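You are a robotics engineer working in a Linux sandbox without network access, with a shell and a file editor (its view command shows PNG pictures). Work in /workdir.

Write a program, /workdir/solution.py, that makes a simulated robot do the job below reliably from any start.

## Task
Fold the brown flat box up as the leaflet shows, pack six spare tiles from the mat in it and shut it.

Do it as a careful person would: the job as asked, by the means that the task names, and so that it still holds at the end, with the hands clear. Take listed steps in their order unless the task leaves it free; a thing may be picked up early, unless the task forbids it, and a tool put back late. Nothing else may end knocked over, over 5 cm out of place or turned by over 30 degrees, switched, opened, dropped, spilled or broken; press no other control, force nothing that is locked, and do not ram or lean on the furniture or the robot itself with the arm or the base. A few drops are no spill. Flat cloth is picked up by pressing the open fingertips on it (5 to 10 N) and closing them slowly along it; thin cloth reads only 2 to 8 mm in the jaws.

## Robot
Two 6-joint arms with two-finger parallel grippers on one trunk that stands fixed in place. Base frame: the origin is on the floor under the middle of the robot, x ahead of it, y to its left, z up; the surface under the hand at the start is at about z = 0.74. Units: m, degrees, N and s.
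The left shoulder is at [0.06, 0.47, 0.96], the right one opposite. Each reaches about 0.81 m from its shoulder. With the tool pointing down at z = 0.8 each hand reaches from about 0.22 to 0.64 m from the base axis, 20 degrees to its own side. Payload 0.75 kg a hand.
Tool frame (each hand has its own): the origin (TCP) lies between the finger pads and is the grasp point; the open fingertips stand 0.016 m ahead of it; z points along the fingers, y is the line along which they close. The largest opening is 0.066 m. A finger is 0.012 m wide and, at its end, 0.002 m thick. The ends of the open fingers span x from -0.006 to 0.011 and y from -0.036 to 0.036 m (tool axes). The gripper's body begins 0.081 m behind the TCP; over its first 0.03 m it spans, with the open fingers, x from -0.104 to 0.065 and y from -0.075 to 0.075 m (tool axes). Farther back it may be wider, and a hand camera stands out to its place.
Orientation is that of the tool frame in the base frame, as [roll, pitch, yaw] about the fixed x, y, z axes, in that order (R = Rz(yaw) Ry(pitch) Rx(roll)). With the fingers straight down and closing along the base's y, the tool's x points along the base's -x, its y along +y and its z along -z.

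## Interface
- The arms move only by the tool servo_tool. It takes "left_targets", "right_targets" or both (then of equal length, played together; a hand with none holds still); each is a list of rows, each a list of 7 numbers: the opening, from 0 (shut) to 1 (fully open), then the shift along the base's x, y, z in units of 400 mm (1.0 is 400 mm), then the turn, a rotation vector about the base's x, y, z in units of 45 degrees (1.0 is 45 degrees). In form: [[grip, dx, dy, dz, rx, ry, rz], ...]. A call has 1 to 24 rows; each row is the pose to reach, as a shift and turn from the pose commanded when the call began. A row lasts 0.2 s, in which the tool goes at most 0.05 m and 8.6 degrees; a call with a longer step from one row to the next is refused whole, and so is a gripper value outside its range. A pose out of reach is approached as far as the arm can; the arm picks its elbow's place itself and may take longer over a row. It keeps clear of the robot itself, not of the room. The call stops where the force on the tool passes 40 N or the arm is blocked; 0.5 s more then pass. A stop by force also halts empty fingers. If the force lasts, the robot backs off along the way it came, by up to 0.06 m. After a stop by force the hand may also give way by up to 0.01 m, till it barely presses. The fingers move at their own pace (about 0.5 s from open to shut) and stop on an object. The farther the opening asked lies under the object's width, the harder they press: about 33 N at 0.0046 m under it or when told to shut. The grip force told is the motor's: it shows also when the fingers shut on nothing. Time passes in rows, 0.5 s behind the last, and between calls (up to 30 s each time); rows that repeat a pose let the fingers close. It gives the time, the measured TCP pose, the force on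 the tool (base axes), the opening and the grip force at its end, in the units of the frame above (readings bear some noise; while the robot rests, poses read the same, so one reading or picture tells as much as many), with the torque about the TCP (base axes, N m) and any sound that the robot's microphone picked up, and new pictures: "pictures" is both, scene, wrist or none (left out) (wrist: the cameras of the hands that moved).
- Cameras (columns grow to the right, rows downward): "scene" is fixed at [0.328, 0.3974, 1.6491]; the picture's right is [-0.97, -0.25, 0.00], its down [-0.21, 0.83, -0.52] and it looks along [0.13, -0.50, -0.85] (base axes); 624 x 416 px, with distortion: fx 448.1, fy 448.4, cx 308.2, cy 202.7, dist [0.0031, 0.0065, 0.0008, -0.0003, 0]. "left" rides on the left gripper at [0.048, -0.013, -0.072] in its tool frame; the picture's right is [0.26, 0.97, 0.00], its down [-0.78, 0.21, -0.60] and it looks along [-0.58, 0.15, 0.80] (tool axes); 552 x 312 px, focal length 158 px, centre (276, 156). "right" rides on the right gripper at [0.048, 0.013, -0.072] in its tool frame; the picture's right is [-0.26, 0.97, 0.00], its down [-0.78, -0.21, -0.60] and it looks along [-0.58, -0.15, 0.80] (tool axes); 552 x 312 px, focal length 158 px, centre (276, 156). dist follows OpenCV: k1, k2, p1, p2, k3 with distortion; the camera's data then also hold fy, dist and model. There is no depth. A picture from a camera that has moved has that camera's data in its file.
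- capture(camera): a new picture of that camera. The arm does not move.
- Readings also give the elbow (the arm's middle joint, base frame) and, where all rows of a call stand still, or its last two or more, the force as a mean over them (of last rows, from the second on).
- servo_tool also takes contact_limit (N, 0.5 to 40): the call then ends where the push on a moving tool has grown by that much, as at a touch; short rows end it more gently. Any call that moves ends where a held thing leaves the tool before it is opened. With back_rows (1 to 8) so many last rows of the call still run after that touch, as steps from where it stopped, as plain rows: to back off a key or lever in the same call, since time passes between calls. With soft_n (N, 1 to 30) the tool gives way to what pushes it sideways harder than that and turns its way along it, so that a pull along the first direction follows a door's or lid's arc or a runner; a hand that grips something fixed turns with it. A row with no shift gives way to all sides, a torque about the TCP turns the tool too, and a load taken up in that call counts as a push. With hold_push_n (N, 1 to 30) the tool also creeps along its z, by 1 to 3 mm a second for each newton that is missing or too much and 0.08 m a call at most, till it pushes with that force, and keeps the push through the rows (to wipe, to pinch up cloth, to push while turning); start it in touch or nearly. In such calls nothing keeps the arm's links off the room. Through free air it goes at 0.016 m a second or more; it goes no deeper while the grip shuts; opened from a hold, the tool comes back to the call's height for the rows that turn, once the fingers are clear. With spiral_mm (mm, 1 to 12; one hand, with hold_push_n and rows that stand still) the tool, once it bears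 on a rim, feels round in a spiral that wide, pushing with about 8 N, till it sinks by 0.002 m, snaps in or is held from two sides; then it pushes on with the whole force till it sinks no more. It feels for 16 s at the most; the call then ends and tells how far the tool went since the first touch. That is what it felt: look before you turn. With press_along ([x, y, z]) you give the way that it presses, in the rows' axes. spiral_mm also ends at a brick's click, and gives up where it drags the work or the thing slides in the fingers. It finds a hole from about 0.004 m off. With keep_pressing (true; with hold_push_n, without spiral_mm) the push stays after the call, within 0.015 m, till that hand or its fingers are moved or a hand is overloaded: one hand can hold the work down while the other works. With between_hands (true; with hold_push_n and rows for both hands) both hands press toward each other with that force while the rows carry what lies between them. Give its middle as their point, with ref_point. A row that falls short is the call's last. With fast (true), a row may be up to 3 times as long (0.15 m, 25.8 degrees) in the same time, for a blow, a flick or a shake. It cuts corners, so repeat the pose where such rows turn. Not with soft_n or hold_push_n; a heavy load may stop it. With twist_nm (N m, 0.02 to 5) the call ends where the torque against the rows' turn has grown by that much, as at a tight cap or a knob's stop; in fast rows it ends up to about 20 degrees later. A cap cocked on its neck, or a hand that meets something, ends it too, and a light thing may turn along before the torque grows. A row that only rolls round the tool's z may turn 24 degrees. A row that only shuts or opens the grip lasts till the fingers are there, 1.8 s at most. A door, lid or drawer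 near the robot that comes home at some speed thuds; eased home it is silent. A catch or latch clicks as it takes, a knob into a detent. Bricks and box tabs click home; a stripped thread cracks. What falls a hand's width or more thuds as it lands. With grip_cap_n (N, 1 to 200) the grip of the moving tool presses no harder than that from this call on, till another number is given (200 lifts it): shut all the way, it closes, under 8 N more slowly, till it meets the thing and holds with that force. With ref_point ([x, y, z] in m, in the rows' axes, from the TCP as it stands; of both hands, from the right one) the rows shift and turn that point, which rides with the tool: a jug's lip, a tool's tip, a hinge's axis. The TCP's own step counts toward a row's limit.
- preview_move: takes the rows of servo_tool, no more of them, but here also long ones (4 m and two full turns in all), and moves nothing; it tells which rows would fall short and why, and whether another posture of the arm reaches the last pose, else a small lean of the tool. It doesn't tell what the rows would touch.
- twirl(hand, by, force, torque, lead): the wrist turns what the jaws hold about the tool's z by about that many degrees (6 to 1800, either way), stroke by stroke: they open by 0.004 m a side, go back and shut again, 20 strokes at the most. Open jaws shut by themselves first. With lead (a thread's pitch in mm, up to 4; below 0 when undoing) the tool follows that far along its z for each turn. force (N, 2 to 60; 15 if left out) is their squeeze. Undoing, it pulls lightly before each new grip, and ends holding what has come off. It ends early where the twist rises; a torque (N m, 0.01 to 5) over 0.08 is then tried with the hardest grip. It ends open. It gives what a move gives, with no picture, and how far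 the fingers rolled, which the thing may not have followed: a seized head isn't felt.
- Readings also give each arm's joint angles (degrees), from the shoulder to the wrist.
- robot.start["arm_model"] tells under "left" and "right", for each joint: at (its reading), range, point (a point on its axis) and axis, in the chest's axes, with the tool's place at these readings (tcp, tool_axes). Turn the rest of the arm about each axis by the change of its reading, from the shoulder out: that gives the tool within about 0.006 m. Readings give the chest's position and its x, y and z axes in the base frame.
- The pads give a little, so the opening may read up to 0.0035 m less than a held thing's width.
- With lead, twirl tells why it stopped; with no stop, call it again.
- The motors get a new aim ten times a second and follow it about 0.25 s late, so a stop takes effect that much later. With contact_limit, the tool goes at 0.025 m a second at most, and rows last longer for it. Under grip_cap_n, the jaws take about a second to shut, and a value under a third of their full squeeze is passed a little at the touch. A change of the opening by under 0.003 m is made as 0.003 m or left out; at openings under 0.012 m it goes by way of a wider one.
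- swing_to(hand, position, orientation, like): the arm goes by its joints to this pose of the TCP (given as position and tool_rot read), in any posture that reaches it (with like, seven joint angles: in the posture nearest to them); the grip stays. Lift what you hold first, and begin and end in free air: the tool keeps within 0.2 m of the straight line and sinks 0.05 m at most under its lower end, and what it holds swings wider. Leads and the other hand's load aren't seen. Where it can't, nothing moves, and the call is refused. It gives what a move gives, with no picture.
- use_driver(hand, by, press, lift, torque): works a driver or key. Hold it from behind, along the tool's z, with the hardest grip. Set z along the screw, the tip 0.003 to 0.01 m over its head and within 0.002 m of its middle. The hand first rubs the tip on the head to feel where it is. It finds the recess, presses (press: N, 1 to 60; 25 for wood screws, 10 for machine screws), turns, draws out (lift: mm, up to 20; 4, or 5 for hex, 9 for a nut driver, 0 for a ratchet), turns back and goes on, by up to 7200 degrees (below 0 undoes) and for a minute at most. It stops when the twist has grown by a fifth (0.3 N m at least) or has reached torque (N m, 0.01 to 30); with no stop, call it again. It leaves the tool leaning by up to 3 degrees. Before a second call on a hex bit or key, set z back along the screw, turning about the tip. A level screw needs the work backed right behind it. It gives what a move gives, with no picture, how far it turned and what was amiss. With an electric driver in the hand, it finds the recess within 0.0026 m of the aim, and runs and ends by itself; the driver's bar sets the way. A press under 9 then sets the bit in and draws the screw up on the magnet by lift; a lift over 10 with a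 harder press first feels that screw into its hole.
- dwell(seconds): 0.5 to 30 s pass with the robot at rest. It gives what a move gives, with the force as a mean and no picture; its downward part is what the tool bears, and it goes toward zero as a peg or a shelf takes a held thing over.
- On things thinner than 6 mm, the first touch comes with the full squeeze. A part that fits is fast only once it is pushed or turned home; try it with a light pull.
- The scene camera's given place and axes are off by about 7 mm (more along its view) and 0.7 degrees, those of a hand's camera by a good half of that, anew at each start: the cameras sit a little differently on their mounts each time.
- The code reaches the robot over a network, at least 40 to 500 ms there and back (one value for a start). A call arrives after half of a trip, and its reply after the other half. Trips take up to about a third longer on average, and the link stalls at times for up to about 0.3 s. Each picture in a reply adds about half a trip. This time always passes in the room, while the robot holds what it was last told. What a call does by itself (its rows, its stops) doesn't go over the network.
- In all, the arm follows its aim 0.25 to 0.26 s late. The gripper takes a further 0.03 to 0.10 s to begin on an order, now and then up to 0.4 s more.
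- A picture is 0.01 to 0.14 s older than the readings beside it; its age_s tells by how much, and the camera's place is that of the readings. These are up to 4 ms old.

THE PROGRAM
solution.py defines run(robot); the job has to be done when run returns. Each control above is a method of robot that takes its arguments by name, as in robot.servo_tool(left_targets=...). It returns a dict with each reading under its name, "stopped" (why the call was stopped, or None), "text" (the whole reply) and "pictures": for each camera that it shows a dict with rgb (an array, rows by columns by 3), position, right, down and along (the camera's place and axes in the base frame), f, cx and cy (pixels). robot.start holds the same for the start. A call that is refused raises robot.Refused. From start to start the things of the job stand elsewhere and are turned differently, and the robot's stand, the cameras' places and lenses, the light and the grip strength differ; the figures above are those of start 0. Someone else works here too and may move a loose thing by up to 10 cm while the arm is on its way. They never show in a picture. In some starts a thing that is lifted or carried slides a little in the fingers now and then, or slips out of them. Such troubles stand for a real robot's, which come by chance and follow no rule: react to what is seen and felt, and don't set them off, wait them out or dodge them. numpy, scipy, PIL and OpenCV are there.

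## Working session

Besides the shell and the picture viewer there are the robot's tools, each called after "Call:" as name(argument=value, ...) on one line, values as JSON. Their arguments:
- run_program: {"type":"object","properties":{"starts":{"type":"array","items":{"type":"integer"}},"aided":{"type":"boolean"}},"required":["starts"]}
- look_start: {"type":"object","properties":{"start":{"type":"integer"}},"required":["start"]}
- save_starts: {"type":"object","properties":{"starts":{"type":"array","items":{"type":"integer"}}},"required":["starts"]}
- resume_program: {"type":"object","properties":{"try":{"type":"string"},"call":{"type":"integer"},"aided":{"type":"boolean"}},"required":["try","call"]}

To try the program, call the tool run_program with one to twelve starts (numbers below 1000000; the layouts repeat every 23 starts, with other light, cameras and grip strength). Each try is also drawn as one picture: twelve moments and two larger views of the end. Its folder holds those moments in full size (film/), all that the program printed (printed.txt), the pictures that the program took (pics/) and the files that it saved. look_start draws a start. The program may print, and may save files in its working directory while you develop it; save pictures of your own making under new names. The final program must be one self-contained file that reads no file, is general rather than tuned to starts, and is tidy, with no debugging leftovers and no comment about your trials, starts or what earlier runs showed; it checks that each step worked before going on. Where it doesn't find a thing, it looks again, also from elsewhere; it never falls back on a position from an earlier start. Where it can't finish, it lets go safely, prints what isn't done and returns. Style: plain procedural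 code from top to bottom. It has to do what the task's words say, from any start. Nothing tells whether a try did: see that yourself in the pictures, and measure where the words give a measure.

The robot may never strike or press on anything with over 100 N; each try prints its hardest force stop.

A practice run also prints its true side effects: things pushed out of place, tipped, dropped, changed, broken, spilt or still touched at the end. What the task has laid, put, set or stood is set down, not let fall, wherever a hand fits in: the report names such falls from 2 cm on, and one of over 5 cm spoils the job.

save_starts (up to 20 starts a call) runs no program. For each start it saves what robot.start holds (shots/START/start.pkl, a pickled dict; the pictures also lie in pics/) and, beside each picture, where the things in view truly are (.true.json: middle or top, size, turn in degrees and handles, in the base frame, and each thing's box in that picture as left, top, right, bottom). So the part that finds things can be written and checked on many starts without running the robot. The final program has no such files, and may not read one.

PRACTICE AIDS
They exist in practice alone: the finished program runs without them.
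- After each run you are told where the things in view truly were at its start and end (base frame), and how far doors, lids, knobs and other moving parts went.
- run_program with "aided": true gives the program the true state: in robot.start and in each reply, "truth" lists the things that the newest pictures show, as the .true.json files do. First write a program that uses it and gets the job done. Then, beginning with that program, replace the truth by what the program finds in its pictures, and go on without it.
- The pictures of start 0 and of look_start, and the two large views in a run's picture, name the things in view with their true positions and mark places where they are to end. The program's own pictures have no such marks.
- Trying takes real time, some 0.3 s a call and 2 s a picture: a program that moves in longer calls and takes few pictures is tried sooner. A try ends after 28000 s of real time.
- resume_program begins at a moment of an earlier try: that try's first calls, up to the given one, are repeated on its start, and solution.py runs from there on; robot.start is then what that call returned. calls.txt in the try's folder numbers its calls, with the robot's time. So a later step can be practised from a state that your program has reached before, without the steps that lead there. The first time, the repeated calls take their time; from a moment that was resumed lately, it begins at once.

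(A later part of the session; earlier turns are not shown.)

```bash
cd /workdir && cat src/c_job.py
```

```text
# ---------------------------------------------------------------- poses and looks
CAMERA_SIDE = (1, -1)
HOOK = ('rim', 'inner')
WORK = (412, -210, 207)
FRONT_WORK = (388, -205, 210)
ROLL_WORK = (384, -202, 203)


def apart(a, b):
    return np.hypot(a[0] - b[0], a[1] - b[1])


def tool_pose(point, z, y, at=TIP):
    """The hand's pose with its point at on this point, its fingers along z and closing along y."""
    z = unit(z)
    y = unit(np.asarray(y, float) - z * (z @ y))
    R = np.c_[np.cross(y, z), y, z]
    return frame(np.asarray(point, float) - R @ at, R)


def hinge_frame(rig, name):
    """Origin on the middle of the hinge, x along the flap as it lies flat, z up from the panel that carries it."""
    parent, at, axis, _ = PANELS[name]
    out = np.array([-axis[1], axis[0], 0.0])
    return box_pose(rig) @ panel_frames(fold_angles(rig))[parent] @ frame([*at, 0], np.c_[out, np.cross([0, 0, 1], out), [0, 0, 1]])


def across(x, z, axis, flip, gap=0, y=0, skew=0):
    """A hand that closes across a hinge, in the hinge's frame: inner fingertip at x, y, z; at axis 90 upright, over 90 leaning inward."""
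    a = np.radians(axis)
    closing = flip * np.array([-np.sin(a), 0, np.cos(a)])
    return tool_pose([x, y, z], turn(closing * flip * skew) @ [-np.cos(a), 0, -np.sin(a)], closing, TIP + [0, flip * gap / 2, 0])


def fingertip(rig, hand, side=0):
    return apply(true_pose(rig, hand), TIP + [0, side * rig.arms[hand].gap / 2, 0])


def angle_of(rig, name):
    return rig.state[SLOT[name]]


def inspect(rig, hand, shift=3, twist=1.5, guesses=({},), least=0.5, tested=(), **folds):
    """Looks at the box, which may have moved by about this much, with a hand's camera."""
    for name, spread in folds.items():
        doubt(rig, name, spread)
    for scale in (1, 3):
        doubt(rig, 'box', [scale * shift, scale * shift, 0, 0, 0, scale * twist])
        trials = best_of(rig, guesses, {hand: look(rig, hand)}, least, tested)
        if trials:
            return trials
    raise Unfinished('the box was lost from sight')


def shared(hinges, angle):
    return {name: angle / len(hinges) for name in hinges}


def bend_of(rig, hinges):
    return sum(angle_of(rig, name) for name in hinges)


def vantage(rig, hand, hinges, angles, tried):
    """A pose near the hand's present one from which its camera tells best at which of these angles a flap stands.
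    It lies neither past the lid's end, where other things may stand, nor close under the shoulder."""
    arm, now = rig.arms[hand], aimed_pose(rig, hand)
    picture, clear = arm.view
    shapes = [[panel_frames({**fold_angles(rig), **shared(hinges, angle + more)}) for more in (0, 6)] for angle in angles]
    places = [(frames, *piece_places(frames), piece_places(further)[0]) for frames, further in shapes]

    def worth(T):
        view, values = np.linalg.inv(T @ rig.mounts[hand]) @ box_pose(rig), []
        eye, pixels = np.linalg.inv(view)[:3, 3], lambda points: np.clip(project(picture, apply(view, points)), -99, 999)
        for frames, middle, way, up, further in places:
            at = pixels(middle)
            seen = sample(clear, at) * ~hidden(middle, eye, frames)
            along, shift = pixels(middle + way) - at, pixels(further) - at
            swept = np.abs(along[:, 0] * shift[:, 1] - along[:, 1] * shift[:, 0])
            telling = np.minimum(swept / (np.linalg.norm(along, axis=1) + 1e-9), 2.5)
            slant = ((eye - middle) * up).sum(1) / np.linalg.norm(eye - middle, axis=1)
            contrast = np.where(slant < -0.15, 1.5, np.where(slant < 0.15, 0.6, 1))
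            values.append((seen * telling * contrast).sum() + 0.1 * min(seen.sum(), 90))
        return min(values) + np.mean(values)

    steps, low = range(-105, 106, 35), TABLE + 68 - apply(now, TIP)[2]
    poses = [moved(now, [x, y, low + z]) for x in steps for y in steps for z in (0, 40)]
    poses = [T for T in poses if apply(np.linalg.inv(box_pose(rig)) @ T, TIP)[1] < 270 and apart(T[:2, 3], arm.points[1]) > 190]
    for T in sorted(poses, key=worth, reverse=True):
        q, miss = inverse(arm, T, arm.aim)
        untried = all(np.linalg.norm(T[:3, 3] - U[:3, 3]) > 60 for U in tried)
        if miss < 1 and untried and crowding(rig, hand, [q], FULL_GAP) < 30 and strain(arm, [T], q) < 0.6:
            return T
    return now


def measure(rig, hand, hinges, angles, likely, **folds):
    """Finds near which of these angles a flap stands, looking from other places till one angle stands out.
    An angle under the likely one needs more evidence."""
    guesses = [{name: (part, 5) for name, part in shared(hinges, angle).items()} for angle in angles]
    grid, tried = np.arange(-3.0, max(angles) + 20), []
    votes = -np.clip((likely - grid) / 4, 0, 7)
    for _ in range(3):
        tried.append(vantage(rig, hand, hinges, angles, tried))
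        travel(rig, hand, tried[-1], FULL_GAP)
        trials = inspect(rig, hand, 4, 2.5, guesses, tested=hinges, **folds)
        merits = np.array([merit - ((grid - sum(state[SLOT[name]] for name in hinges)) / 4) ** 2 for merit, state, _ in trials])
        votes = votes + np.maximum(merits.max(0), max(merit for merit, *_ in trials) - 5)
        best = votes.argmax()
        _, rig.state, rig.cov = trials[merits[:, best].argmax()]
        if votes[best] - votes[np.abs(grid - grid[best]) > 12].max() > 4:
            break
    if abs(bend_of(rig, hinges) - grid[best]) > 6:
        for name, part in shared(hinges, grid[best]).items():
            believe(rig, name, part, 4)
    note(rig, hand, 'measured %s %.0f (%d looks)' % (hinges[0], bend_of(rig, hinges), len(tried)))  #dev
    return bend_of(rig, hinges)


def park(rig, hand):
    travel(rig, hand, frame([370, 260, 1000] if hand == 'left' else [300, -400, 950], DOWN), FULL_GAP)


def find_box(rig, reach, twist):
    """Searches this far around where the box was, and this far turned: with the scene camera, then from above with a hand's."""
    middle, yaws = rig.state[SLOT['box'][:2]].copy(), rig.state[SLOT['box'][5]] + np.arange(-twist, twist, 3.0)
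    scene = look(rig, 'scene')
    spots = likely_spots(rig, 'scene', scene, middle, reach, yaws) + [rig.state[SLOT['box']][[0, 1, 5]]]
    for x, y in (spots[0][:2], (420, -100), (420, -280), (340, -180)):
        travel(rig, 'right', frame([np.clip(x, 320, 450), np.clip(y, -330, -90), 960], DOWN), FULL_GAP)
        above = look(rig, 'right')
        guesses = [{'box': ([x, y, TABLE, 0, 0, yaw], [14, 14, 0.3, 0.03, 0.03, 2.5]), **shape}
                   for x, y, yaw in spots + likely_spots(rig, 'right', above, middle, reach, yaws) for shape in rig.shapes]
        if best_of(rig, guesses, {'right': above, 'scene': scene}):
            return inspect(rig, 'right')
    raise Unfinished('the box is not in sight')


def place(rig, hand, T, gap=None):
    go(rig, hand, T, gap)
    settle(rig, hand, T)


def insist(rig, goals, extra, within=2.5, rounds=6):
    """Under a light load, commands the hands beyond their goals, each (pose, opening), till the tips are there."""
    for _ in range(rounds):
        glide(rig, {hand: [(moved(T, extra[hand]), gap)] for hand, (T, gap) in goals.items()}, pace=(5, 4))
        misses = {hand: apply(T, TIP) - fingertip(rig, hand) for hand, (T, _) in goals.items()}
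        print('   miss', {k: v@box_pose(rig)[:3,:3] for k,v in misses.items()}, {k: v@box_pose(rig)[:3,:3] for k,v in extra.items()})  #dev
        if max(np.linalg.norm(miss) for miss in misses.values()) < within:
            return
        for hand, miss in misses.items():
            extra[hand] = np.clip(extra[hand] + miss, -22, 22)


def lead(rig, hand, keys, extra=(0, 0, 0)):
    """Takes the fingertips through keys against a light load. Returns how far the command lies beyond them."""
    extra = {hand: np.array(extra, float)}
    for key in keys:
        insist(rig, {hand: key}, extra, 3.2, 3)
        look2(rig, ['right']); note(rig, hand, 'lean')  #dev
    return extra[hand]


def easiest(rig, hand, options, path):
    """The option whose path suits the arm best; of the easy ones, the first."""
    return min(options, key=lambda option: max(0.3, strain(rig.arms[hand], path(option))))


# ---------------------------------------------------------------- sliding the box
def carry_along(rig, before, after):
    """The box has gone along with a hand."""
    B = after @ np.linalg.inv(before) @ box_pose(rig)
    slot = SLOT['box']
    rig.state[slot[:2]] = B[:2, 3]
    rig.state[slot[5]] += rotvec(after[:3, :3] @ before[:3, :3].T)[2]


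def flat_pose(spot):
    return frame([spot[0], spot[1], TABLE], turn([0, 0, spot[2]]))


def way_to(rig, goal):
    now = rig.state[SLOT['box']][[0, 1, 5]]
    way = np.array(goal, float) - now
    way[2] = (way[2] + 180) % 360 - 180
    return now, way


def clear_of_mat(rig, spot):
    """This spot for the box, shifted to the right as far as the front flap needs while it lies flat.
    An arm may hide part of the mat, so all that was ever seen of it counts."""
    if bend_of(rig, HOOK) > 15 or unsure(rig, 'front'):
        return spot
    picture, xs, ys = look(rig, 'scene'), np.arange(240, 600, 4.0), np.arange(-100, 60, 4.0)
    top = from_above(rig, 'scene', picture, redness(picture), xs, ys, MAT_TOP)
    rig.mat |= cv2.erode((top[..., 0] * top[..., 1] < -0.13).astype(np.uint8), np.ones((2, 2)))
    mat = np.argwhere(rig.mat) * 4 + (xs[0], ys[0])
    shift = next((shift for shift in range(0, 48, 4) if (np.linalg.norm(mat - spot[:2] + (0, shift), axis=1) < 205).sum() < 3), 48)
    print('shift', shift)  #dev
    return spot[0], spot[1] - shift, *spot[2:]


def drag_box(rig, goal):
    """Presses two fingertips on the base and drags the blank, unturned, till its middle is at goal."""
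    for _ in range(4):
        now, way = way_to(rig, [*goal, 0])
        if np.linalg.norm(way[:2]) < 45:
            return
        grip = easiest(rig, 'right', [tool_pose([0, 0, THICK], [0, 0, -1], turn([0, 0, a]) @ [1, 0, 0]) for a in range(0, 360, 90)],
                       lambda G: [box_pose(rig) @ G, moved(box_pose(rig) @ G, [*way[:2], 0])])
        travel(rig, 'right', moved(box_pose(rig) @ grip, [0, 0, 70]), 66)
        inspect(rig, 'right')
        start, push = box_pose(rig) @ grip, {'right': ([0, 0, -10], TIP)}
        place(rig, 'right', moved(start, [0, 0, 6]))
        go(rig, 'right', start, push=push, rest=1)
        before, end = true_pose(rig, 'right'), moved(start, [*way_to(rig, [*goal, 0])[1][:2], 0])
        go(rig, 'right', end, pace=(10, 4), push=push)
        carry_along(rig, before, true_pose(rig, 'right'))
        go(rig, 'right', moved(end, [0, 0, 70]))
        inspect(rig, 'right', 3 + 0.05 * np.linalg.norm(way[:2]), 3)
        note(rig, 'right', 'dragged')  #dev
    raise Unfinished('the blank would not slide to its place')


def turning_spot(rig):
    """Where the blank can be turned to its working pose without its lid sweeping into things."""
    _, y, yaw = rig.state[SLOT['box']][[0, 1, 5]]
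    return clear_of_mat(rig, (340, np.clip(y, -270, -200)) if yaw % 360 > 240 else WORK[:2])


def move_box(rig, goal, side='sideR'):
    """Pinches a raised side and slides the box to goal: x, y and yaw."""
    goal = clear_of_mat(rig, goal)
    for slack in (1, 1, 1.5, 2.5):
        now, way = way_to(rig, goal)
        if np.linalg.norm(way[:2]) < 10 * slack and abs(way[2]) < 4 * slack:
            return
        via = [(*spot, yaw) for spot in [turning_spot(rig)] for yaw in (now[2], 235)] if now[2] % 360 > 240 else []
        spots = [now + way_to(rig, spot)[1] for spot in (*via, goal)]
        grip = easiest(rig, 'right', [tool_pose([*PANELS[side][1], 25 if rig.packed else 15], [0, 0, -1], [flip, 0, 0]) for flip in CAMERA_SIDE],
                       lambda G: [flat_pose(spot) @ G for spot in (now, *spots)])
        travel(rig, 'right', moved(box_pose(rig) @ grip, [0, 0, 55]), 62)
        inspect(rig, 'right')
        place(rig, 'right', box_pose(rig) @ grip)
        glide(rig, {'right': [(box_pose(rig) @ grip, gap) for gap in (45, 30, 15, 0)]}, rest=2, grip_cap_n=20)
        before, spots = true_pose(rig, 'right'), [way_to(rig, goal)[0]] + spots
        path = [a + (b - a) * part for a, b in zip(spots, spots[1:]) for part in np.linspace(0, 1, 2 + int(abs(b[2] - a[2]) / 15))[1:]]
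        glide(rig, {'right': [(flat_pose(spot) @ grip, 0) for spot in path]}, pace=(10, 4))
        carry_along(rig, before, true_pose(rig, 'right'))
        end = flat_pose(path[-1]) @ grip
        glide(rig, {'right': [(end, 20), (end, 40), (end, 62), (end, 62), (moved(end, [0, 0, 55]), 62)]})
        inspect(rig, 'right', 5, 4, **{side: 1 if bend_of(rig, HOOK) < 165 else 0})
        note(rig, 'right', 'moved')  #dev
    raise Unfinished('the box would not slide to its place')


# ---------------------------------------------------------------- holding the box
def hold_down(rig, hand, spot, lean):
    """Presses the shut fingertips on the flat card at spot, the hand leaning toward the lid by so many degrees."""
    along = turn([-lean, 0, 0]) @ [0, 0, -1]
    grip = easiest(rig, hand, [tool_pose([*spot, THICK], along, closing) for closing in ([1, 0, 0], [-1, 0, 0], [0, 1, 0], [0, -1, 0])],
                   lambda G: [box_pose(rig) @ G])
    travel(rig, hand, moved(box_pose(rig) @ grip, [0, 0, 65]), FULL_GAP)
    inspect(rig, hand)
    go(rig, hand, aimed_pose(rig, hand), 0, rest=2, grip_cap_n=20)
    place(rig, hand, moved(box_pose(rig) @ grip, [0, 0, 6]))
    go(rig, hand, box_pose(rig) @ grip, push={hand: ([0, 0, -10], TIP)}, rest=1)


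def let_go(rig, hand, gap=None, rise=70):
    if gap is not None:
        go(rig, hand, aimed_pose(rig, hand), gap, rest=3)
    go(rig, hand, moved(aimed_pose(rig, hand), [0, 0, rise]))


# ---------------------------------------------------------------- creases
STEEP = 134
# A crease springs back whole from a bend of up to ELASTIC, and keeps this share of what goes beyond.
ELASTIC, KEPT = 11.6, 0.585


def lever(rig, tool, keys, pace=(5, 3), **options):
    """Goes through keys of (axis, expected gap, opening asked)
    while the right hand's inner fingertip presses on the card inside the hinge."""
    arm, (flip, skew) = rig.arms['right'], tool.stance
    poses = [(tool.hinge @ across(-tool.inset, 1.5, axis, flip, gap, skew=skew * max(0, axis - 95) / 37), asked) for axis, gap, asked in keys]
    glide(rig, {'right': poses}, pace=pace, rest=1, push={'right': (tool.hinge[:3, :3] @ tool.push, TIP + [0, flip * arm.gap / 2, 0])}, **options)
    felt = arm.force @ tool.hinge[:3, :3]
    tool.push = tool.push + 0.6 * (felt - np.clip(felt, [-8, -8, tool.press - 3], [13, 8, tool.press + 3]))


def jaw_gap(inset, length, axis, angle):
    """The opening at which the jaws hold a flap at this angle."""
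    a, b = np.radians(axis), np.radians(angle)
    return np.where(b < a, inset * np.sin(a) + length * np.sin(np.minimum(a - b, np.pi / 2)) + 2, inset * np.sin(b) / np.cos(b - a))


def take_edge(rig, tool, axis, span):
    """Sets the fingertips down on either side of a hinge and shuts them on the flap's edge."""
< truncated lines 302-323 >
..., arm.gap - 3)])
    asked = arm.gap - clamp / 2.4 - 1.5
    for axis in axis + 1 + 4 * np.arange(1, 6):
        lever(rig, tool, [(axis - 4, arm.gap, asked), (axis, arm.gap, asked)], grip_cap_n=clamp)
        note(rig, 'right', 'tipped')  #dev
    return axis


def fold_over(rig, tool, axis, least):
    """Leans the hand and shuts the jaws step by step on the edge, down to this opening. Returns the lean reached."""
    arm, tool.press = rig.arms['right'], 24
    for _ in range(12):
        axis, gap = min(STEEP, axis + 9), arm.gap
        asked = max(least, gap - 11) if axis == STEEP else min(gap - 6, max(least, gap - 11))
        lever(rig, tool, [(axis, max(0, gap - 3), asked)], grip_cap_n=9)
        note(rig, 'right', 'lean')  #dev
        if arm.gap < 2 or (axis == STEEP and gap - arm.gap < 2):
            break
    return axis


def lever_path(hinge, stance):
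    return [hinge @ across(-20, 0, axis, stance[0], 40, skew=stance[1] * (axis - 95) / 37) for axis in (90, STEEP)]


def lever_stance(rig, name):
    return easiest(rig, 'right', [(flip, skew) for skew in (0, 20, -20) for flip in CAMERA_SIDE], lambda s: lever_path(hinge_frame(rig, name), s))


def crease_flap(rig, hinges, length, wanted, slack, clamp=14, folds=0):
    """With one fingertip inside a hinge and the other at the flap's edge, levers the flap up, stroke by stroke,
    till the jaws can shut on it and fold it so far over that it comes to rest at the wanted angle.
    It is folded over at least so many times."""
    name, stance, aim = hinges[0], lever_stance(rig, hinges[0]), wanted
    pose = lambda inset, z, axis=90: hinge_frame(rig, name) @ across(-inset, z, axis, stance[0], FULL_GAP)
    angles = range(0, wanted + 26, 11)
    travel(rig, 'right', pose(12, 70), FULL_GAP)
    inspect(rig, 'right')
    angle = bend_of(rig, hinges) and measure(rig, 'right', hinges, angles, bend_of(rig, hinges) - 6)
    for _ in range(9):
        folds -= int(angle > wanted - 14)
        if angle > wanted - slack and folds <= 0:
            return
        reach = aim / KEPT + ELASTIC * len(hinges)
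        last_inset = max(24, (length * np.sin(np.radians(reach - STEEP)) + 3) / np.sin(np.radians(STEEP)))
        inset = min(last_inset, FULL_GAP - 5 - length * np.cos(np.radians(angle)))
        axis = level_axis(inset + length) if angle < 8 else 89
        go(rig, 'right', pose(inset, 55, axis), FULL_GAP)
        place(rig, 'right', pose(inset, 20, axis))
        inspect(rig, 'right', 1, 0.5)
        place(rig, 'right', pose(inset, 7, axis))
        tool = SimpleNamespace(hinge=hinge_frame(rig, name), stance=stance, inset=inset)
        believe(rig, name, max(angle_of(rig, name), 10), UNKNOWN)
        try:
            take_edge(rig, tool, axis, inset + length * np.cos(np.radians(angle)))
            if angle < 14:
                axis = break_crease(rig, tool, axis, clamp)
            least = float(jaw_gap(inset, length, STEEP, reach)) - 3 if reach < STEEP else 0
            leave_edge(rig, tool, fold_over(rig, tool, axis, least))
        except Unfinished:
            print('   STOPPED', rig.robot.n)  #dev
            go(rig, 'right', moved(true_pose(rig, 'right'), [0, 0, 8]), min(FULL_GAP, rig.arms['right'].gap + 12), rest=2)
            go(rig, 'right', pose(inset, 12), FULL_GAP, pace=(6, 4))
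        go(rig, 'right', pose(inset, 55))
        angle = measure(rig, 'right', hinges, angles, min(angle + 14, wanted - 8))
        if angle < 8:
            clamp += 2
        if inset == last_inset and angle > min(60, wanted - 14):
            aim += 0.6 * (wanted - angle)
    raise Unfinished('the %s would not take a crease' % name)


def crease_side(rig, name):
    """Folded over twice, a side stands so near upright that the inner wall later passes over its ear."""
    crease_flap(rig, [name], 43.5, 82, 5, folds=2)


def at_ear(name, roll, z, flip):
    """The hand on an ear that is rolled in this far, in the box's frame."""
    sx, sy = (1 if name[-1] == 'R' else -1), (1 if name[0] == 'b' else -1)
    hinge = frame([sx * 101.5, sy * 70.7, z], turn([0, 0, sx * sy * roll]))
    return hinge @ tool_pose([0, sy * 39, 0], [0, 0, -1], [flip, 0, 0])


def crease_ear(rig, name):
    """Pinches an ear from above near its end and rolls it in so far that it comes to rest square to its side."""
    pose, top = lambda roll, z, flip: box_pose(rig) @ at_ear(name, roll, z, flip), 163
    look_again = lambda likely: measure(rig, 'right', [name], range(0, 90, 14), likely, **{PANELS[name][0]: 2})
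    if unsure(rig, name):
        travel(rig, 'right', pose(45, 75, 1), FULL_GAP)
        look_again(0)
    for _ in range(3):
        if angle_of(rig, name) > 78:
            return
        flip = easiest(rig, 'right', CAMERA_SIDE, lambda f: [pose(roll, 25, f) for roll in np.linspace(0, top, 5)])
        start = max(0, angle_of(rig, name))
        travel(rig, 'right', pose(start, 70, flip), 50)
        inspect(rig, 'right')
        place(rig, 'right', pose(start, 25, flip))
        believe(rig, name, 84, UNKNOWN)
        glide(rig, {'right': [(pose(start, 25, flip), gap) for gap in (30, 15, 0)]}, rest=2, grip_cap_n=25)
        note(rig, 'right', 'pinched')  #dev
        glide(rig, {'right': [(pose(roll, 25, flip), 0) for roll in np.linspace(start, top, 12)[1:]]}, pace=(10, 7), rest=1)
        note(rig, 'right', 'rolled')  #dev
        held = pinching(rig, 'right')
        release = (145, 0), (125, 0), (105, 0), (88, 0), (88, 25), (88, 50)
        glide(rig, {'right': [(pose(roll, 25, flip), gap) for roll, gap in release]}, pace=(10, 7), rest=1)
        go(rig, 'right', pose(88, 75, flip))
        look_again(80 if held else start)
    raise Unfinished('an ear would not take a crease')


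def crease_ears(rig, side, x):
    """The left hand holds the blank down while the right creases the two ears of a side."""
    park(rig, 'right')
    hold_down(rig, 'left', (x, -148), -38)
    for name in ('bear' + side, 'fear' + side):
        crease_ear(rig, name)
    let_go(rig, 'left')
    park(rig, 'left')


# ---------------------------------------------------------------- the front wall
def polar(radius, angle, centre=(0, 0)):
    return centre[0] + radius * np.cos(np.radians(angle)), centre[1] + radius * np.sin(np.radians(angle))


# Strokes of the left hand: keys of (x, z, axis, opening) for the lower fingertip in the hinge's frame.
REACH_UNDER = [(101, 7, 56, 66), (82, 8, 56, 66), (62, 13, 55, 66), (56, 18, 54, 50)]
LIFT = [(*polar(20, axis, polar(43, front)), axis, 0) for front, axis in ((0, 54), (16, 57), (32, 61), (48, 65), (62, 68))]
ROLL = [(100, 18, 56, 35), (74, 12, 55, 35), (54, 23, 54, 35), (37, 29, 54, 35), (23, 30, 54, 40), (13, 28, 54, 40), (8, 22, 54, 40), (6, 19, 54, 40)]
HOLDING_SPOT = (20, -10)
UNROLLED = dict(front=(45, UNKNOWN), rim=(58, 8), inner=(10, 8), fearL=(82, 2), fearR=(82, 2), sideL=(80, 3), sideR=(80, 3))
LAID_OVER = [dict(front=(front, 4), rim=(88, 3), inner=(98 - front, 3)) for front in (64, 74, 84)]
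ROLLED = dict(front=(89, 1), rim=(80, 4), inner=(100, 4), fearL=(90, 0.01), fearR=(90, 0.01), sideL=(89, 0.01), sideR=(89, 0.01))


def front_stroke(rig, keys, y):
    """The left hand's poses and openings for the keys of a stroke, at y along the front wall's hinge."""
    hinge = hinge_frame(rig, 'front')
    pose = lambda key, skew: hinge @ across(*key[:3], -1, -key[3], y=y, skew=skew)
    skew = easiest(rig, 'left', (0, 12, -12), lambda skew: [pose(key, skew) for key in (ROLL[0], ROLL[-1], LIFT[0], LIFT[-1])])
    return [(pose(key, skew), key[3]) for key in keys]


def pinching(rig, hand):
    return 1.2 < rig.arms[hand].gap < 6


def lift_front(rig):
    """While the right hand holds the base, the left pinches the raised inner wall and lifts the front wall by it."""
    stroke = lambda *keys: front_stroke(rig, keys, 0)
    hold_down(rig, 'right', HOLDING_SPOT, 31)
    travel(rig, 'left', *stroke((95, 55, 58, 66))[0])
    inspect(rig, 'left')
    place(rig, 'left', *stroke(REACH_UNDER[0])[0])
    extra = lead(rig, 'left', stroke(*REACH_UNDER[1:]))
    glide(rig, {'left': [(moved(T, extra), gap) for T, gap in stroke((*LIFT[0][:3], 25), LIFT[0])]}, rest=4, grip_cap_n=15)
    look2(rig, ['right']); note(rig, 'left', 'pinched')  #dev
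    if rig.arms['left'].gap > 1.2:
        believe(rig, 'front', 30, UNKNOWN)
        lead(rig, 'left', stroke(*LIFT[1:]), extra)
        look2(rig, ['right']); note(rig, 'left', 'lifted')  #dev
    lifted = pinching(rig, 'left')
    release = stroke(*[(*LIFT[2][:3], gap) for gap in (0, 20, 40, 40)], (85, 95, 61, 40))
    glide(rig, {'left': release[0 if lifted else 2:]}, pace=(10, 4))
    park(rig, 'left')
    let_go(rig, 'right')
    look2(rig, ['right']); note(rig, 'left', 'let go')  #dev
    return lifted


def raise_front(rig):
    """Creases the inner wall till the left hand can get under it, and lifts the front wall by it."""
    for count in range(4):
        move_box(rig, FRONT_WORK)
        if not unsure(rig, 'front'):
            crease_flap(rig, HOOK, 47.8, 38 + 8 * count, 16)
            move_box(rig, FRONT_WORK)
        if lift_front(rig):
            return
    raise Unfinished('the front wall would not rise')


def curl_hook(rig):
    """Pinches the inner wall and the rim down to their root, and curls them inward."""
    flip, skew = lever_stance(rig, 'front')

    def pose(front, axis, gap, out=0):
        x, z = polar(out, axis, polar(40, front))
        return hinge_frame(rig, 'front') @ across(x, z, axis, flip, skew=skew * max(0, axis - 95) / 37), gap

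    for axis in (75, 85, 70):
        travel(rig, 'right', *pose(23, axis, FULL_GAP, 72))
        inspect(rig, 'right')
        place(rig, 'right', *pose(23, axis, 56))
        glide(rig, {'right': [pose(23, axis, gap) for gap in (40, 25, 10, 0)]}, rest=4, grip_cap_n=28)
        look2(rig, ['right']); note(rig, 'right', 'deep')  #dev
        held = rig.arms['right'].gap > 1.2
        if held:
            glide(rig, {'right': [pose(*key, 0) for key in np.linspace((23, axis), (27, STEEP), 5)[1:]]}, pace=(6, 4), push={'right': ([0, 0, -7], TIP)}, rest=2)
            look2(rig, ['right']); note(rig, 'right', 'curled')  #dev
            held, axis = pinching(rig, 'right'), 110
            glide(rig, {'right': [pose(35, 122, 0), pose(40, axis, 0)]}, pace=(10, 4))
        glide(rig, {'right': [pose(40, axis, gap, out) for gap, out in ((20, 0), (40, 0), (40, 62))]}, pace=(10, 4))
        look2(rig, ['right']); note(rig, 'right', 'released')  #dev
        if held:
            return believe(rig, 'rim', 58, 8)
    raise Unfinished('the rim would not take a crease')


def assume(rig, shape):
    for name, belief in shape.items():
        believe(rig, name, *belief)


def roll_hook(rig, short):
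    """The left hand pushes the front wall up, lays the inner wall on the ears and keeps it there; the right holds on.
    A first stroke softens the crease, so that the second does not drag the ears inward."""
    stroke = lambda *keys: front_stroke(rig, [(max(x, ROLL[-1][0] + short), *rest) for x, *rest in keys], -50)
    hold_down(rig, 'right', HOLDING_SPOT, 31)
    travel(rig, 'left', *stroke((115, 55, 58, 66))[0])
    inspect(rig, 'left')
    place(rig, 'left', *stroke(ROLL[0])[0])
    lead(rig, 'left', stroke(*ROLL[1:-1]))
    glide(rig, {'left': stroke(*ROLL[-2:1:-1])}, pace=(8, 4))
    extra = lead(rig, 'left', stroke(*ROLL[3:]))
    glide(rig, {'left': [(moved(T, extra), gap) for T, gap in stroke(*[(*ROLL[-1][:3], gap) for gap in (30, 20)])]}, rest=3, grip_cap_n=10)
    look2(rig, ['right', 'left']); note(rig, 'left', 'gripping')  #dev
    assume(rig, dict(LAID_OVER[-1], sideL=(91, 0.01), sideR=(91, 0.01), fearL=(100, UNKNOWN), fearR=(100, UNKNOWN)))
    let_go(rig, 'right')


def squeeze_wall(rig, shapes=({},)):
    """The right hand comes down astride the front wall and squeezes the inner wall to it. Returns whether that lies close."""
    def pose(y, z, gap, lean=(0, 8)):
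        along = turn([*lean, 0]) @ [0, 0, -1]
        return box_pose(rig) @ tool_pose([55, y, z], along, [0, 1, 0], TIP - [0, gap / 2, 0]), gap

    arm = rig.arms['right']
    travel(rig, 'right', *pose(-95, 75, FULL_GAP))
    inspect(rig, 'right', 4, 2, shapes)
    outer, down = max(-46, apply(panel_frames(fold_angles(rig))['inner'], [0, -165, 0])[1]) - 60, {'right': ([0, 0, -2], TIP)}
    place(rig, 'right', *pose(outer, 56, 55))
    for y, z, gap in ((outer, 35, 55), (outer / 2 - 42, 26, 47), (-83, 17, 34), (-81, 4, 30)):
        go(rig, 'right', *pose(y, z, gap), pace=(6, 4), push=down, grip_cap_n=200)
        look2(rig, ['right']); note(rig, 'right', 'down')  #dev
        astride = fingertip(rig, 'right')[2] < TABLE + z + 10
        if not astride or arm.force[2] > 20:
            break
    astride = astride and z < 10
    if astride:
        glide(rig, {'right': [pose(-78, 4, gap) for gap in (28, 22, 16, 8, 0)]}, push=down, rest=3)
    look2(rig, ['right']); note(rig, 'right', 'squeezed')  #dev
    go(rig, 'left', aimed_pose(rig, 'left'), 50, rest=2)
    go(rig, 'left', aimed_pose(rig, 'left') @ frame([0, 0, -70]))
    park(rig, 'left')
    for _ in range(6):
        if astride and arm.gap > 9.5:
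            with suppress(Unfinished):
                glide(rig, {'right': [pose(-78, 4, 0, (lean, -1)) for lean in (-8, -8, -8, 12, 12, 12, 0)]}, push=down, rest=2)
            look2(rig, ['right']); note(rig, 'right', 'rocked')  #dev
    close = astride and 5 < arm.gap <= 11
    let_go(rig, 'right', min(FULL_GAP, arm.gap + 24))
    return close


def fold_front(rig):
    """Rolls the inner wall over the ears and down into the box."""
    for short in (1, 4, 7, 2, 10):
        assume(rig, UNROLLED)
        move_box(rig, ROLL_WORK)
        roll_hook(rig, short)
        rolled = squeeze_wall(rig, LAID_OVER)
        assume(rig, ROLLED if rolled else UNROLLED)
        doubt(rig, 'box', [8, 8, 0, 0, 0, 3])
        if rolled:
            return
    raise Unfinished('the inner wall would not roll over')


def seat_tabs(rig):
    """Presses on the rim till the inner wall's tabs click into their slots."""
    pose = lambda z, flip: box_pose(rig) @ tool_pose([0, -69.5, z], [0, 0, -1], [flip, 0, 0])
    flip = easiest(rig, 'right', CAMERA_SIDE, lambda f: [pose(50, f)])
    for force in (16, 20, 24):
        travel(rig, 'right', pose(85, flip), FULL_GAP)
        inspect(rig, 'right', 5, 3)
        note(rig, 'right', 'above rim')  #dev
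        place(rig, 'right', pose(54, flip))
        go(rig, 'right', pose(46, flip), push={'right': ([0, 0, -force], TIP)}, rest=3)
        note(rig, 'right', 'pressed')  #dev
        go(rig, 'right', pose(85, flip))
        note(rig, 'right', 'let go')  #dev
        if rig.clicks >= 2:
            return assume(rig, dict(front=(89.5, 0.01), rim=(87, 0.01), inner=(93, 0.01)))
        if not squeeze_wall(rig):
            fold_front(rig)
    raise Unfinished('the tabs would not click into their slots')
```

```bash
cd /workdir && cat span.py; ls runs/103_start242 | head; ls runs/103_start242/pics | tail -60 | head -30; cat runs/103_start242/printed.txt | tail; sed -n 745,800p runs/103_start242/calls.txt
```

```text
import glob,os,sys
from PIL import Image, ImageDraw
ims=[]
n=lambda f:int(os.path.basename(f).split('_')[0])
d=sys.argv[1]; a,b=map(int,sys.argv[2:4])
for f in sorted(glob.glob(d+'/pics/*.png'),key=n):
    if a<=n(f)<=b:
        im=Image.open(f).convert('RGB').resize((460,260),Image.LANCZOS); ImageDraw.Draw(im).text((4,248),os.path.basename(f),fill=(255,255,0)); ims.append(im)
ims=ims[:28]
W=Image.new('RGB',(460*4,260*((len(ims)+3)//4)))
for i,im in enumerate(ims): W.paste(im,(460*(i%4),260*(i//4)))
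W.save('/tmp/a.png')
calls.txt
film
film.png
pics
printed.txt
solution.py
866_right.json
866_right.png
867_right.json
867_right.png
877_right.json
877_right.png
878_right.json
878_right.png
882_left.json
882_left.png
883_left.json
883_left.png
887_left.json
887_left.png
907_right.json
907_right.png
919_scene.json
919_scene.png
923_right.json
923_right.png
924_right.json
924_right.png
926_right.json
926_right.png
933_scene.json
933_scene.png
935_right.json
935_right.png
936_right.json
936_right.png
Not done: packing the tiles, shutting the lid (a move was cut short: out of reach).
745 1222.0 s servo_tool
746 1223.3 s servo_tool
747 1224.7 s servo_tool
748 1226.9 s servo_tool
749 1228.9 s servo_tool
750 1231.5 s servo_tool
751 1231.5 s capture
752 1231.8 s capture
753 1234.9 s servo_tool
754 1235.7 s servo_tool
755 1237.0 s servo_tool
756 1238.4 s servo_tool
757 1240.6 s servo_tool
758 1242.6 s servo_tool
759 1245.1 s servo_tool
760 1246.1 s servo_tool
761 1246.2 s capture
762 1246.5 s capture
763 1249.3 s servo_tool
764 1250.2 s servo_tool
765 1251.0 s servo_tool
766 1252.2 s servo_tool
767 1253.0 s servo_tool
768 1254.4 s servo_tool
769 1256.5 s servo_tool
770 1258.5 s servo_tool
771 1261.2 s servo_tool
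772 1262.0 s servo_tool
773 1262.1 s capture
774 1262.4 s capture
775 1265.3 s servo_tool
776 1266.1 s servo_tool
777 1267.3 s servo_tool
778 1268.1 s servo_tool
779 1269.8 s servo_tool
780 1271.8 s servo_tool
781 1273.8 s servo_tool
782 1276.5 s servo_tool
783 1277.5 s servo_tool
784 1277.6 s capture
785 1277.9 s capture
786 1280.9 s servo_tool
787 1281.7 s servo_tool
788 1283.0 s servo_tool
789 1283.8 s servo_tool
790 1285.2 s servo_tool
791 1287.2 s servo_tool
792 1289.2 s servo_tool
793 1291.9 s servo_tool
794 1292.8 s servo_tool
795 1293.6 s servo_tool
796 1293.7 s capture
797 1294.0 s capture
798 1297.0 s servo_tool
799 1297.8 s servo_tool
800 1299.0 s servo_tool
```

```bash
cd /workdir && cat src/f_run.py src/e_lid.py
```

```text
# ---------------------------------------------------------------- the job
def get_ready(rig):
    """Learns how the hand cameras sit and finds the blank."""
    for hand, arm in rig.arms.items():
        for x in (370, 440, 300):
            if arm.view is None:
                travel(rig, hand, frame([x, 260 if hand == 'left' else -300, 960], DOWN), FULL_GAP)
                picture = look(rig, hand)
                if see_fingers(rig, hand, picture):
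                    clear = cv2.erode(clear_of_robot(picture).astype(np.uint8), np.ones((7, 7)), borderValue=0)
                    arm.view = {key: picture[key] for key in ('f', 'cx', 'cy')}, clear
        if arm.view is None:
            raise Unfinished('the %s camera does not show its fingers' % hand)
        park(rig, hand)
    find_box(rig, 300, 180)


def first_side(rig):
    if not angle_of(rig, 'sideR'):
        drag_box(rig, turning_spot(rig))
    crease_side(rig, 'sideR')


def second_side(rig):
    move_box(rig, WORK)
    crease_side(rig, 'sideL')


def crease_at(rig, spot, *flap):
    move_box(rig, spot)
    crease_flap(rig, *flap)


def ears_of(rig, side, x):
    move_box(rig, WORK)
    crease_ears(rig, side, x)


LID_WORK = (368, -195, 216)
STEPS = [('finding the blank', get_ready),
         ('raising the right side', first_side),
         ('raising the left side', second_side),
         ('folding the right ears in', ears_of, 'R', -75),
         ('folding the left ears in', ears_of, 'L', 45),
         ('raising the front wall', raise_front),
         ('creasing the rim', curl_hook),
         ('rolling the front wall over', fold_front),
         ('seating the tabs', seat_tabs),
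         ('raising the right wing', crease_at, LID_WORK, ['wingR'], 33.1, 58, 6),
         ('raising the left wing', crease_at, LID_WORK, ['wingL'], 33.1, 58, 6),
         ('raising the tuck flap', crease_at, LID_WORK, ['tuck'], 34.2, 68, 5, 18),
         ('packing the tiles', pack_tiles),
         ('shutting the lid', shut_lid)]


def retreat(rig, hand):
    """Parks a hand. Where the robot's body or the other arm bars its way, shifts it up and away from them first."""
    arm = rig.arms[hand]
    for _ in range(3):
        with suppress(Unfinished):
            return park(rig, hand)
        with suppress(Unfinished):
            send(rig, {hand: [(moved(arm.command, [15, 10 if hand == 'left' else -10, 30]), arm.grip)]})
        arm.aim = arm.q


def stand_clear(rig):
    """Lets go, setting down a tile that is still in the jaws, and parks the hands, the higher one first."""
    hands = sorted(HANDS, key=lambda hand: -rig.arms[hand].read[2, 3])
    for hand in hands:
        arm = rig.arms[hand]
        with suppress(Unfinished):
            if rig.carrying and arm.grip == 0 and abs(arm.gap - TILE[0]) < 5:
                go(rig, hand, moved(true_pose(rig, hand), [0, 0, TABLE + 8 - fingertip(rig, hand)[2]]), pace=(6, 4))
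        with suppress(Unfinished):
            go(rig, hand, true_pose(rig, hand), min(FULL_GAP, arm.gap + 14), rest=3)
    rig.carrying = False
    for hand in hands:
        retreat(rig, hand)


def attempt(rig, step, *arguments, tries=8):
    """Does a step; after a mishap, takes the hands away, looks for the box anew and begins it again, content with fainter lines.
    Returns what was amiss."""
    for count in range(tries):
        rig.leeway = 0.04 * min(count, 3)
        try:
            if count:
                stand_clear(rig)
            if count and step not in (get_ready, stand_clear):
                find_box(rig, 150, 60)
            return step(rig, *arguments)
        except (Unfinished, rig.robot.Refused) as mishap:
            amiss = str(mishap)
            print('MISHAP', rig.robot.n, amiss)  #dev
    return amiss


def run(robot):
    rig = set_up(robot)
    for index, (_, step, *arguments) in enumerate(STEPS):
        amiss = attempt(rig, step, *arguments)
        if amiss:
            print('Not done: %s (%s).' % (', '.join(name for name, *_ in STEPS[index:]), amiss))
            break
    attempt(rig, stand_clear)


# ---------------------------------------------------------------- the lid
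def at_back(xz, axis, flip=1):
    """The right hand behind the box, its fingertips at x, z from the back wall's hinge; in the box's frame."""
    return frame([0, 74, THICK / 2], turn([0, 0, 90])) @ across(*xz, axis, flip)


def at_tuck(back):
    return at_back(polar(21, 65 + back, polar(181.3, back)), 65 + 0.85 * back)


def lid_frame(rise):
    """Origin on the lid's hinge, y toward the back, z out of the lid, which stands so many degrees open."""
    return frame([0, 74, 43.3 + THICK / 2], turn([-rise, 0, 0]))


def paddle(x, yz, axis, flip):
    """The open right hand behind the box, its left fingertip at x and at y, z from the back wall's hinge."""
    return tool_pose([x, 74 + yz[0], THICK / 2 + yz[1]], [0, *polar(-1, axis)], [flip, 0, 0], TIP - [0, flip * FULL_GAP / 2, 0])


def astride(rise, x, flip, tilt=22):
    """The open right hand with one fingertip on the lid and the other, at x, beside the right wing."""
    closing, back = turn([0, tilt, 0]) @ [1, 0, 0], turn([0, tilt, 0]) @ [0, *polar(1, 62 + rise)]
    return lid_frame(rise) @ tool_pose([x, -100, 3.4 + FULL_GAP * closing[2]], -back, flip * closing, TIP + [0, flip * FULL_GAP / 2, 0])


def at_wing(rise, angle):
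    """The left hand's shut fingertips on the left wing as it stands at this angle."""
    out, deep = polar(22, angle - 6)
    back = np.array([-0.47, -0.7, 0.53])
    return tool_pose(apply(lid_frame(rise), [-96.9 - out, -98, -deep]), -back, np.cross(back, [0, 0, 1]))


def at_flap(y, z, gap):
    """The left hand in front of the box, its upper fingertip at y, z."""
    return frame(axes=turn([0, 0, -90])) @ across(-y, z, 61, -1, gap), gap


def on_lid(rise, inset, lift=0):
    """The left hand with its upper fingertip on the lid, this far from the flap, and the lower one before the flap."""
    return at_flap(*apply(lid_frame(rise), [0, inset - 138, THICK / 2 + lift])[1:], 31)


AJAR = 54
LIFTED = 18
SIDE_GRIP = tool_pose([-101.5, -25, 26], turn([40, 0, 0]) @ [0, 0, -1], [1, 0, 0])


def hold_side(rig):
    """The left hand pinches the left side and holds the box down."""
    travel(rig, 'left', moved(box_pose(rig) @ SIDE_GRIP, [0, 0, 55]), 50)
    inspect(rig, 'left')
    place(rig, 'left', box_pose(rig) @ SIDE_GRIP)
    glide(rig, {'left': [(box_pose(rig) @ SIDE_GRIP, gap) for gap in (35, 20, 0)]}, rest=2, grip_cap_n=30)
    go(rig, 'left', true_pose(rig, 'left'), push={'left': ([0, 0, -9], TIP)}, rest=1)
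    note(rig, 'left', 'held')  #dev
    if not pinching(rig, 'left'):
        raise Unfinished('the left hand missed the side')


def lid_lift(rig):
    """By about how many degrees the open lid's far edge is off the table."""
    return angle_of(rig, 'back') + 0.7 * angle_of(rig, 'lid')


def raise_back(rig):
    """The right hand lifts the lid by its flap till the back wall has its crease."""
    B = lambda: box_pose(rig)
    travel(rig, 'right', moved(B() @ at_tuck(0), [0, 0, 60]), FULL_GAP)
    inspect(rig, 'right')
    place(rig, 'right', B() @ at_tuck(0) @ frame([0, 0, -25]), 30)
    place(rig, 'right', B() @ at_tuck(0))
    glide(rig, {'right': [(B() @ at_tuck(0), gap) for gap in (20, 10, 0)]}, rest=2, grip_cap_n=12)
    note(rig, 'right', 'pinch')  #dev
    glide(rig, {'right': [(B() @ at_tuck(back), 0) for back in range(10, 80, 11)]}, pace=(10, 4))
    look2(rig, ['left', 'right']); note(rig, 'right', 'lifted')  #dev
    glide(rig, {'right': [(B() @ at_tuck(back), gap) for back, gap in ((63, 0), (50, 0), (37, 0), (37, 20), (37, 40))]}, pace=(10, 4), rest=2)
    go(rig, 'right', B() @ at_tuck(37) @ frame([0, 0, -40]))
    inspect(rig, 'right', 3, 1, [{'back': (back, 5)} for back in (0, 20, 37)], lid=4, tuck=6)
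    note(rig, 'right', 'rest')  #dev
    if lid_lift(rig) < LIFTED:
        raise Unfinished('the back wall would not rise')


def lean_lid(rig, flip):
    """The right hand gets under the lid and pushes it over till the wings hang just above the sides."""
    B, back = box_pose(rig), angle_of(rig, 'back')
    spots = [(polar(r, a), axis) for r, a, axis in ((250, back, 75), (218, back - 10, 55), (172, back - 6, 55), (165, 55, 55), (158, 70, 55), (155, 88, 55))]
    spots += [(polar(105, 177 - rise, (0, 43.3)), 62) for rise in (76, 65)]
    travel(rig, 'right', B @ paddle(70, *spots[0], flip), FULL_GAP)
    poses = [paddle(70, *spot, flip) for spot in spots[1:]] + [astride(AJAR, 134, flip)]
    glide(rig, {'right': [(B @ T, FULL_GAP) for T in poses]}, pace=(9, 4))
    # A lid that has been folded before gives way before the back wall is upright.
    back, lid = (75, 54) if angle_of(rig, 'lid') > 25 else (89, 89 - AJAR)
    assume(rig, dict(back=(back, 2), lid=(lid, 3)))
    inspect(rig, 'right', 2, 1, tuck=4, wingR=5)
    look2(rig, ['left', 'right']); note(rig, 'right', 'leaned')  #dev


def tuck_wings(rig, flip):
    """Both hands press the wings in and lead them down between the sides. Each goes by where its own camera saw the box."""
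    seen, extra = {'right': box_pose(rig)}, {hand: np.zeros(3) for hand in HANDS}
    go(rig, 'left', true_pose(rig, 'left'), 30, rest=3)
    go(rig, 'left', aimed_pose(rig, 'left') @ frame([0, 0, -60]))
    with suppress(Unfinished):
        inspect(rig, 'left', 5, 2)
    travel(rig, 'left', box_pose(rig) @ at_wing(AJAR + 2, 20), 0)
    inspect(rig, 'left', 2, 1, wingL=4)
    look2(rig, ['left', 'right']); note(rig, 'right', 'left off')  #dev
    seen['left'] = box_pose(rig)
    goals = lambda rise, angle, x: {'left': (seen['left'] @ at_wing(rise + 2, angle), 0), 'right': (seen['right'] @ astride(rise, x, flip), FULL_GAP)}
    for key in ((AJAR, 55, 116), (AJAR, 75, 104), (AJAR, 92, 94), (47, 92, 94), (40, 92, 94)):
        insist(rig, goals(*key), extra, 3, 4)
        look2(rig, ['left', 'right']); note(rig, 'left', 'wings %d %d' % key[:2])  #dev
    low = goals(33, 92, 94)
    glide(rig, {hand: [(moved(T, extra[hand]), gap)] for hand, (T, gap) in low.items()}, pace=(4, 4))
    look2(rig, ['left', 'right']); note(rig, 'left', 'e33 %.1f' % (fingertip(rig, 'right')[2] - apply(low['right'][0], TIP)[2]))  #dev
    if fingertip(rig, 'right')[2] > apply(low['right'][0], TIP)[2] + 6.5:
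        raise Unfinished('a wing of the lid rests on its side')
    glide(rig, {'left': [(seen['left'] @ moved(at_wing(35, 30), [-15, -10, 0]), 0)], 'right': [(seen['right'] @ astride(27, 104, flip, 18), FULL_GAP)]}, pace=(6, 4))
    go(rig, 'right', seen['right'] @ astride(19, 106, flip, 18), pace=(4, 4))
    assume(rig, dict(back=(90, 0.5), lid=(69, 3), wingL=(87, 0.01), wingR=(87, 0.01)))
    look2(rig, ['left', 'right']); note(rig, 'left', 'e19')  #dev


def tuck_flap(rig, flip):
    """The left hand takes over the lid, the right backs the box up; the left pushes the flap in and presses the lid home."""
    pose = lambda key: (box_pose(rig) @ key[0], key[1])
    travel(rig, 'left', *pose(on_lid(20, -25, 40)))
    inspect(rig, 'left', 5, 2, tuck=4)
    B = box_pose(rig)
    place(rig, 'left', *pose(on_lid(20, 6, 16)))
    glide(rig, {'left': [pose(on_lid(20, inset)) for inset in (8, 14)]}, pace=(4, 4))
    look2(rig, ['left', 'right']); note(rig, 'left', 'left on')  #dev
    behind = lambda y, z: B @ paddle(-33, (y, z), 62, flip)
    aside = B @ astride(19, 112, flip, 18)
    glide(rig, {'right': [(T, FULL_GAP) for T in (aside, moved(aside, [0, 0, 25]), behind(40, 90), behind(28, 30))]})
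    place(rig, 'right', behind(14, 30))
    go(rig, 'right', behind(4, 30), pace=(4, 4))
    look2(rig, ['left', 'right']); note(rig, 'right', 'backstop')  #dev
    extra = {'left': np.zeros(3)}
    for rise, inset in ((20, 23), (15, 25), (10.5, 25)):
        insist(rig, {'left': pose(on_lid(rise, inset))}, extra, 2)
        look2(rig, ['left', 'right']); note(rig, 'left', 'e%d' % rise)  #dev
    glide(rig, {'left': [pose(at_flap(*key)) for key in ((-51, 69, 31), (-51, 62, 46))]}, pace=(4, 4))
    look2(rig, ['left', 'right']); note(rig, 'left', 'shifted')  #dev
    with suppress(Unfinished):
        go(rig, 'left', *pose(at_flap(-51, 46, 46)), pace=(4, 4), push={'left': ([0, 0, -6], TIP)}, rest=2)
    look2(rig, ['left', 'right']); note(rig, 'left', 'pressed')  #dev
    go(rig, 'left', *pose(at_flap(-53, 62, 46)), pace=(3, 4))
    go(rig, 'left', *pose(at_flap(-75, 120, 46)))
    look2(rig, ['left', 'right']); note(rig, 'left', 'released')  #dev
    glide(rig, {'right': [(behind(30, 32), FULL_GAP), (behind(50, 100), FULL_GAP)]})
    look2(rig, ['left', 'right']); note(rig, 'left', 'clear')  #dev


def press_lid(rig):
    """Presses on the lid just behind its flap."""
    pose = lambda z, flip: box_pose(rig) @ tool_pose([0, -50, z], [0, 0, -1], [flip, 0, 0])
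    flip = easiest(rig, 'right', CAMERA_SIDE, lambda f: [pose(50, f)])
    travel(rig, 'right', pose(100, flip), FULL_GAP)
    go(rig, 'right', pose(46, flip), pace=(4, 4), push={'right': ([0, 0, -7], TIP)}, rest=3)
    go(rig, 'right', pose(100, flip), pace=(6, 4))


# The shapes in which the back wall and the lid may come to rest.
LID_RESTS = ([dict(back=(back, 4), lid=(lid, 4), tuck=(70, 6), wingL=(60, 6), wingR=(60, 6)) for back, lid in ((0, 0), (20, 0), (38, 0), (47, 20), (47, 42), (65, 50))]
             + [dict(back=(90, 1), lid=(lid, 4), tuck=(70, 5), wingL=(88, 0.01), wingR=(88, 0.01)) for lid in (62, 76)]
             + [dict(back=(90, 0.5), lid=(89, 3), tuck=(88, 0.01), wingL=(88, 0.01), wingR=(88, 0.01))])


def see_lid(rig):
    """Looks at the box from the front. Returns the lid's angle if the back wall stands upright, else 0."""
    x, y = box_pose(rig)[:2, 3]
    travel(rig, 'right', frame([max(x - 135, 225), y, 885], DOWN), FULL_GAP)
    inspect(rig, 'right', 6, 3, LID_RESTS, 0.56, ('back', 'lid', 'tuck', 'wingL', 'wingR'))
    print([(round(float(m),1),round(s[SLOT['back']]),round(s[SLOT['lid']]),f and round(f[1],2)) for m,s,f in DEBUG]); note(rig, 'right', 'lid seen %.0f %.0f' % (angle_of(rig, 'back'), angle_of(rig, 'lid')))  #dev
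    return angle_of(rig, 'lid') if angle_of(rig, 'back') > 84 else 0


def lower_lid(rig):
    """Brings the open lid down so far that its wings are between the sides."""
    move_box(rig, (358, -166, 222))
    hold_side(rig)
    rig.shapes = LID_RESTS
    if lid_lift(rig) < LIFTED:
        raise_back(rig)
    lean_lid(rig, -1)
    tuck_wings(rig, -1)


def shut_lid(rig):
    """Goes on from wherever the lid rests, till a look shows that it stays shut."""
    for _ in range(5):
        park(rig, 'left')
        lid = see_lid(rig) if rig.shapes == LID_RESTS else 0
        if lid > 77:
            press_lid(rig)
            if see_lid(rig) > 83:
                return
            continue
        if lid > 55:
            travel(rig, 'right', box_pose(rig) @ astride(45, 106, -1, 18), FULL_GAP)
            glide(rig, {'right': [(box_pose(rig) @ astride(rise, 106, -1, 18), FULL_GAP) for rise in (32, 19)]}, pace=(5, 4))
            believe(rig, 'lid', 69, 3)
        else:
            lower_lid(rig)
            SABOTAGE2(rig)  #dev
        tuck_flap(rig, -1)
    raise Unfinished('the lid would not stay shut')
```

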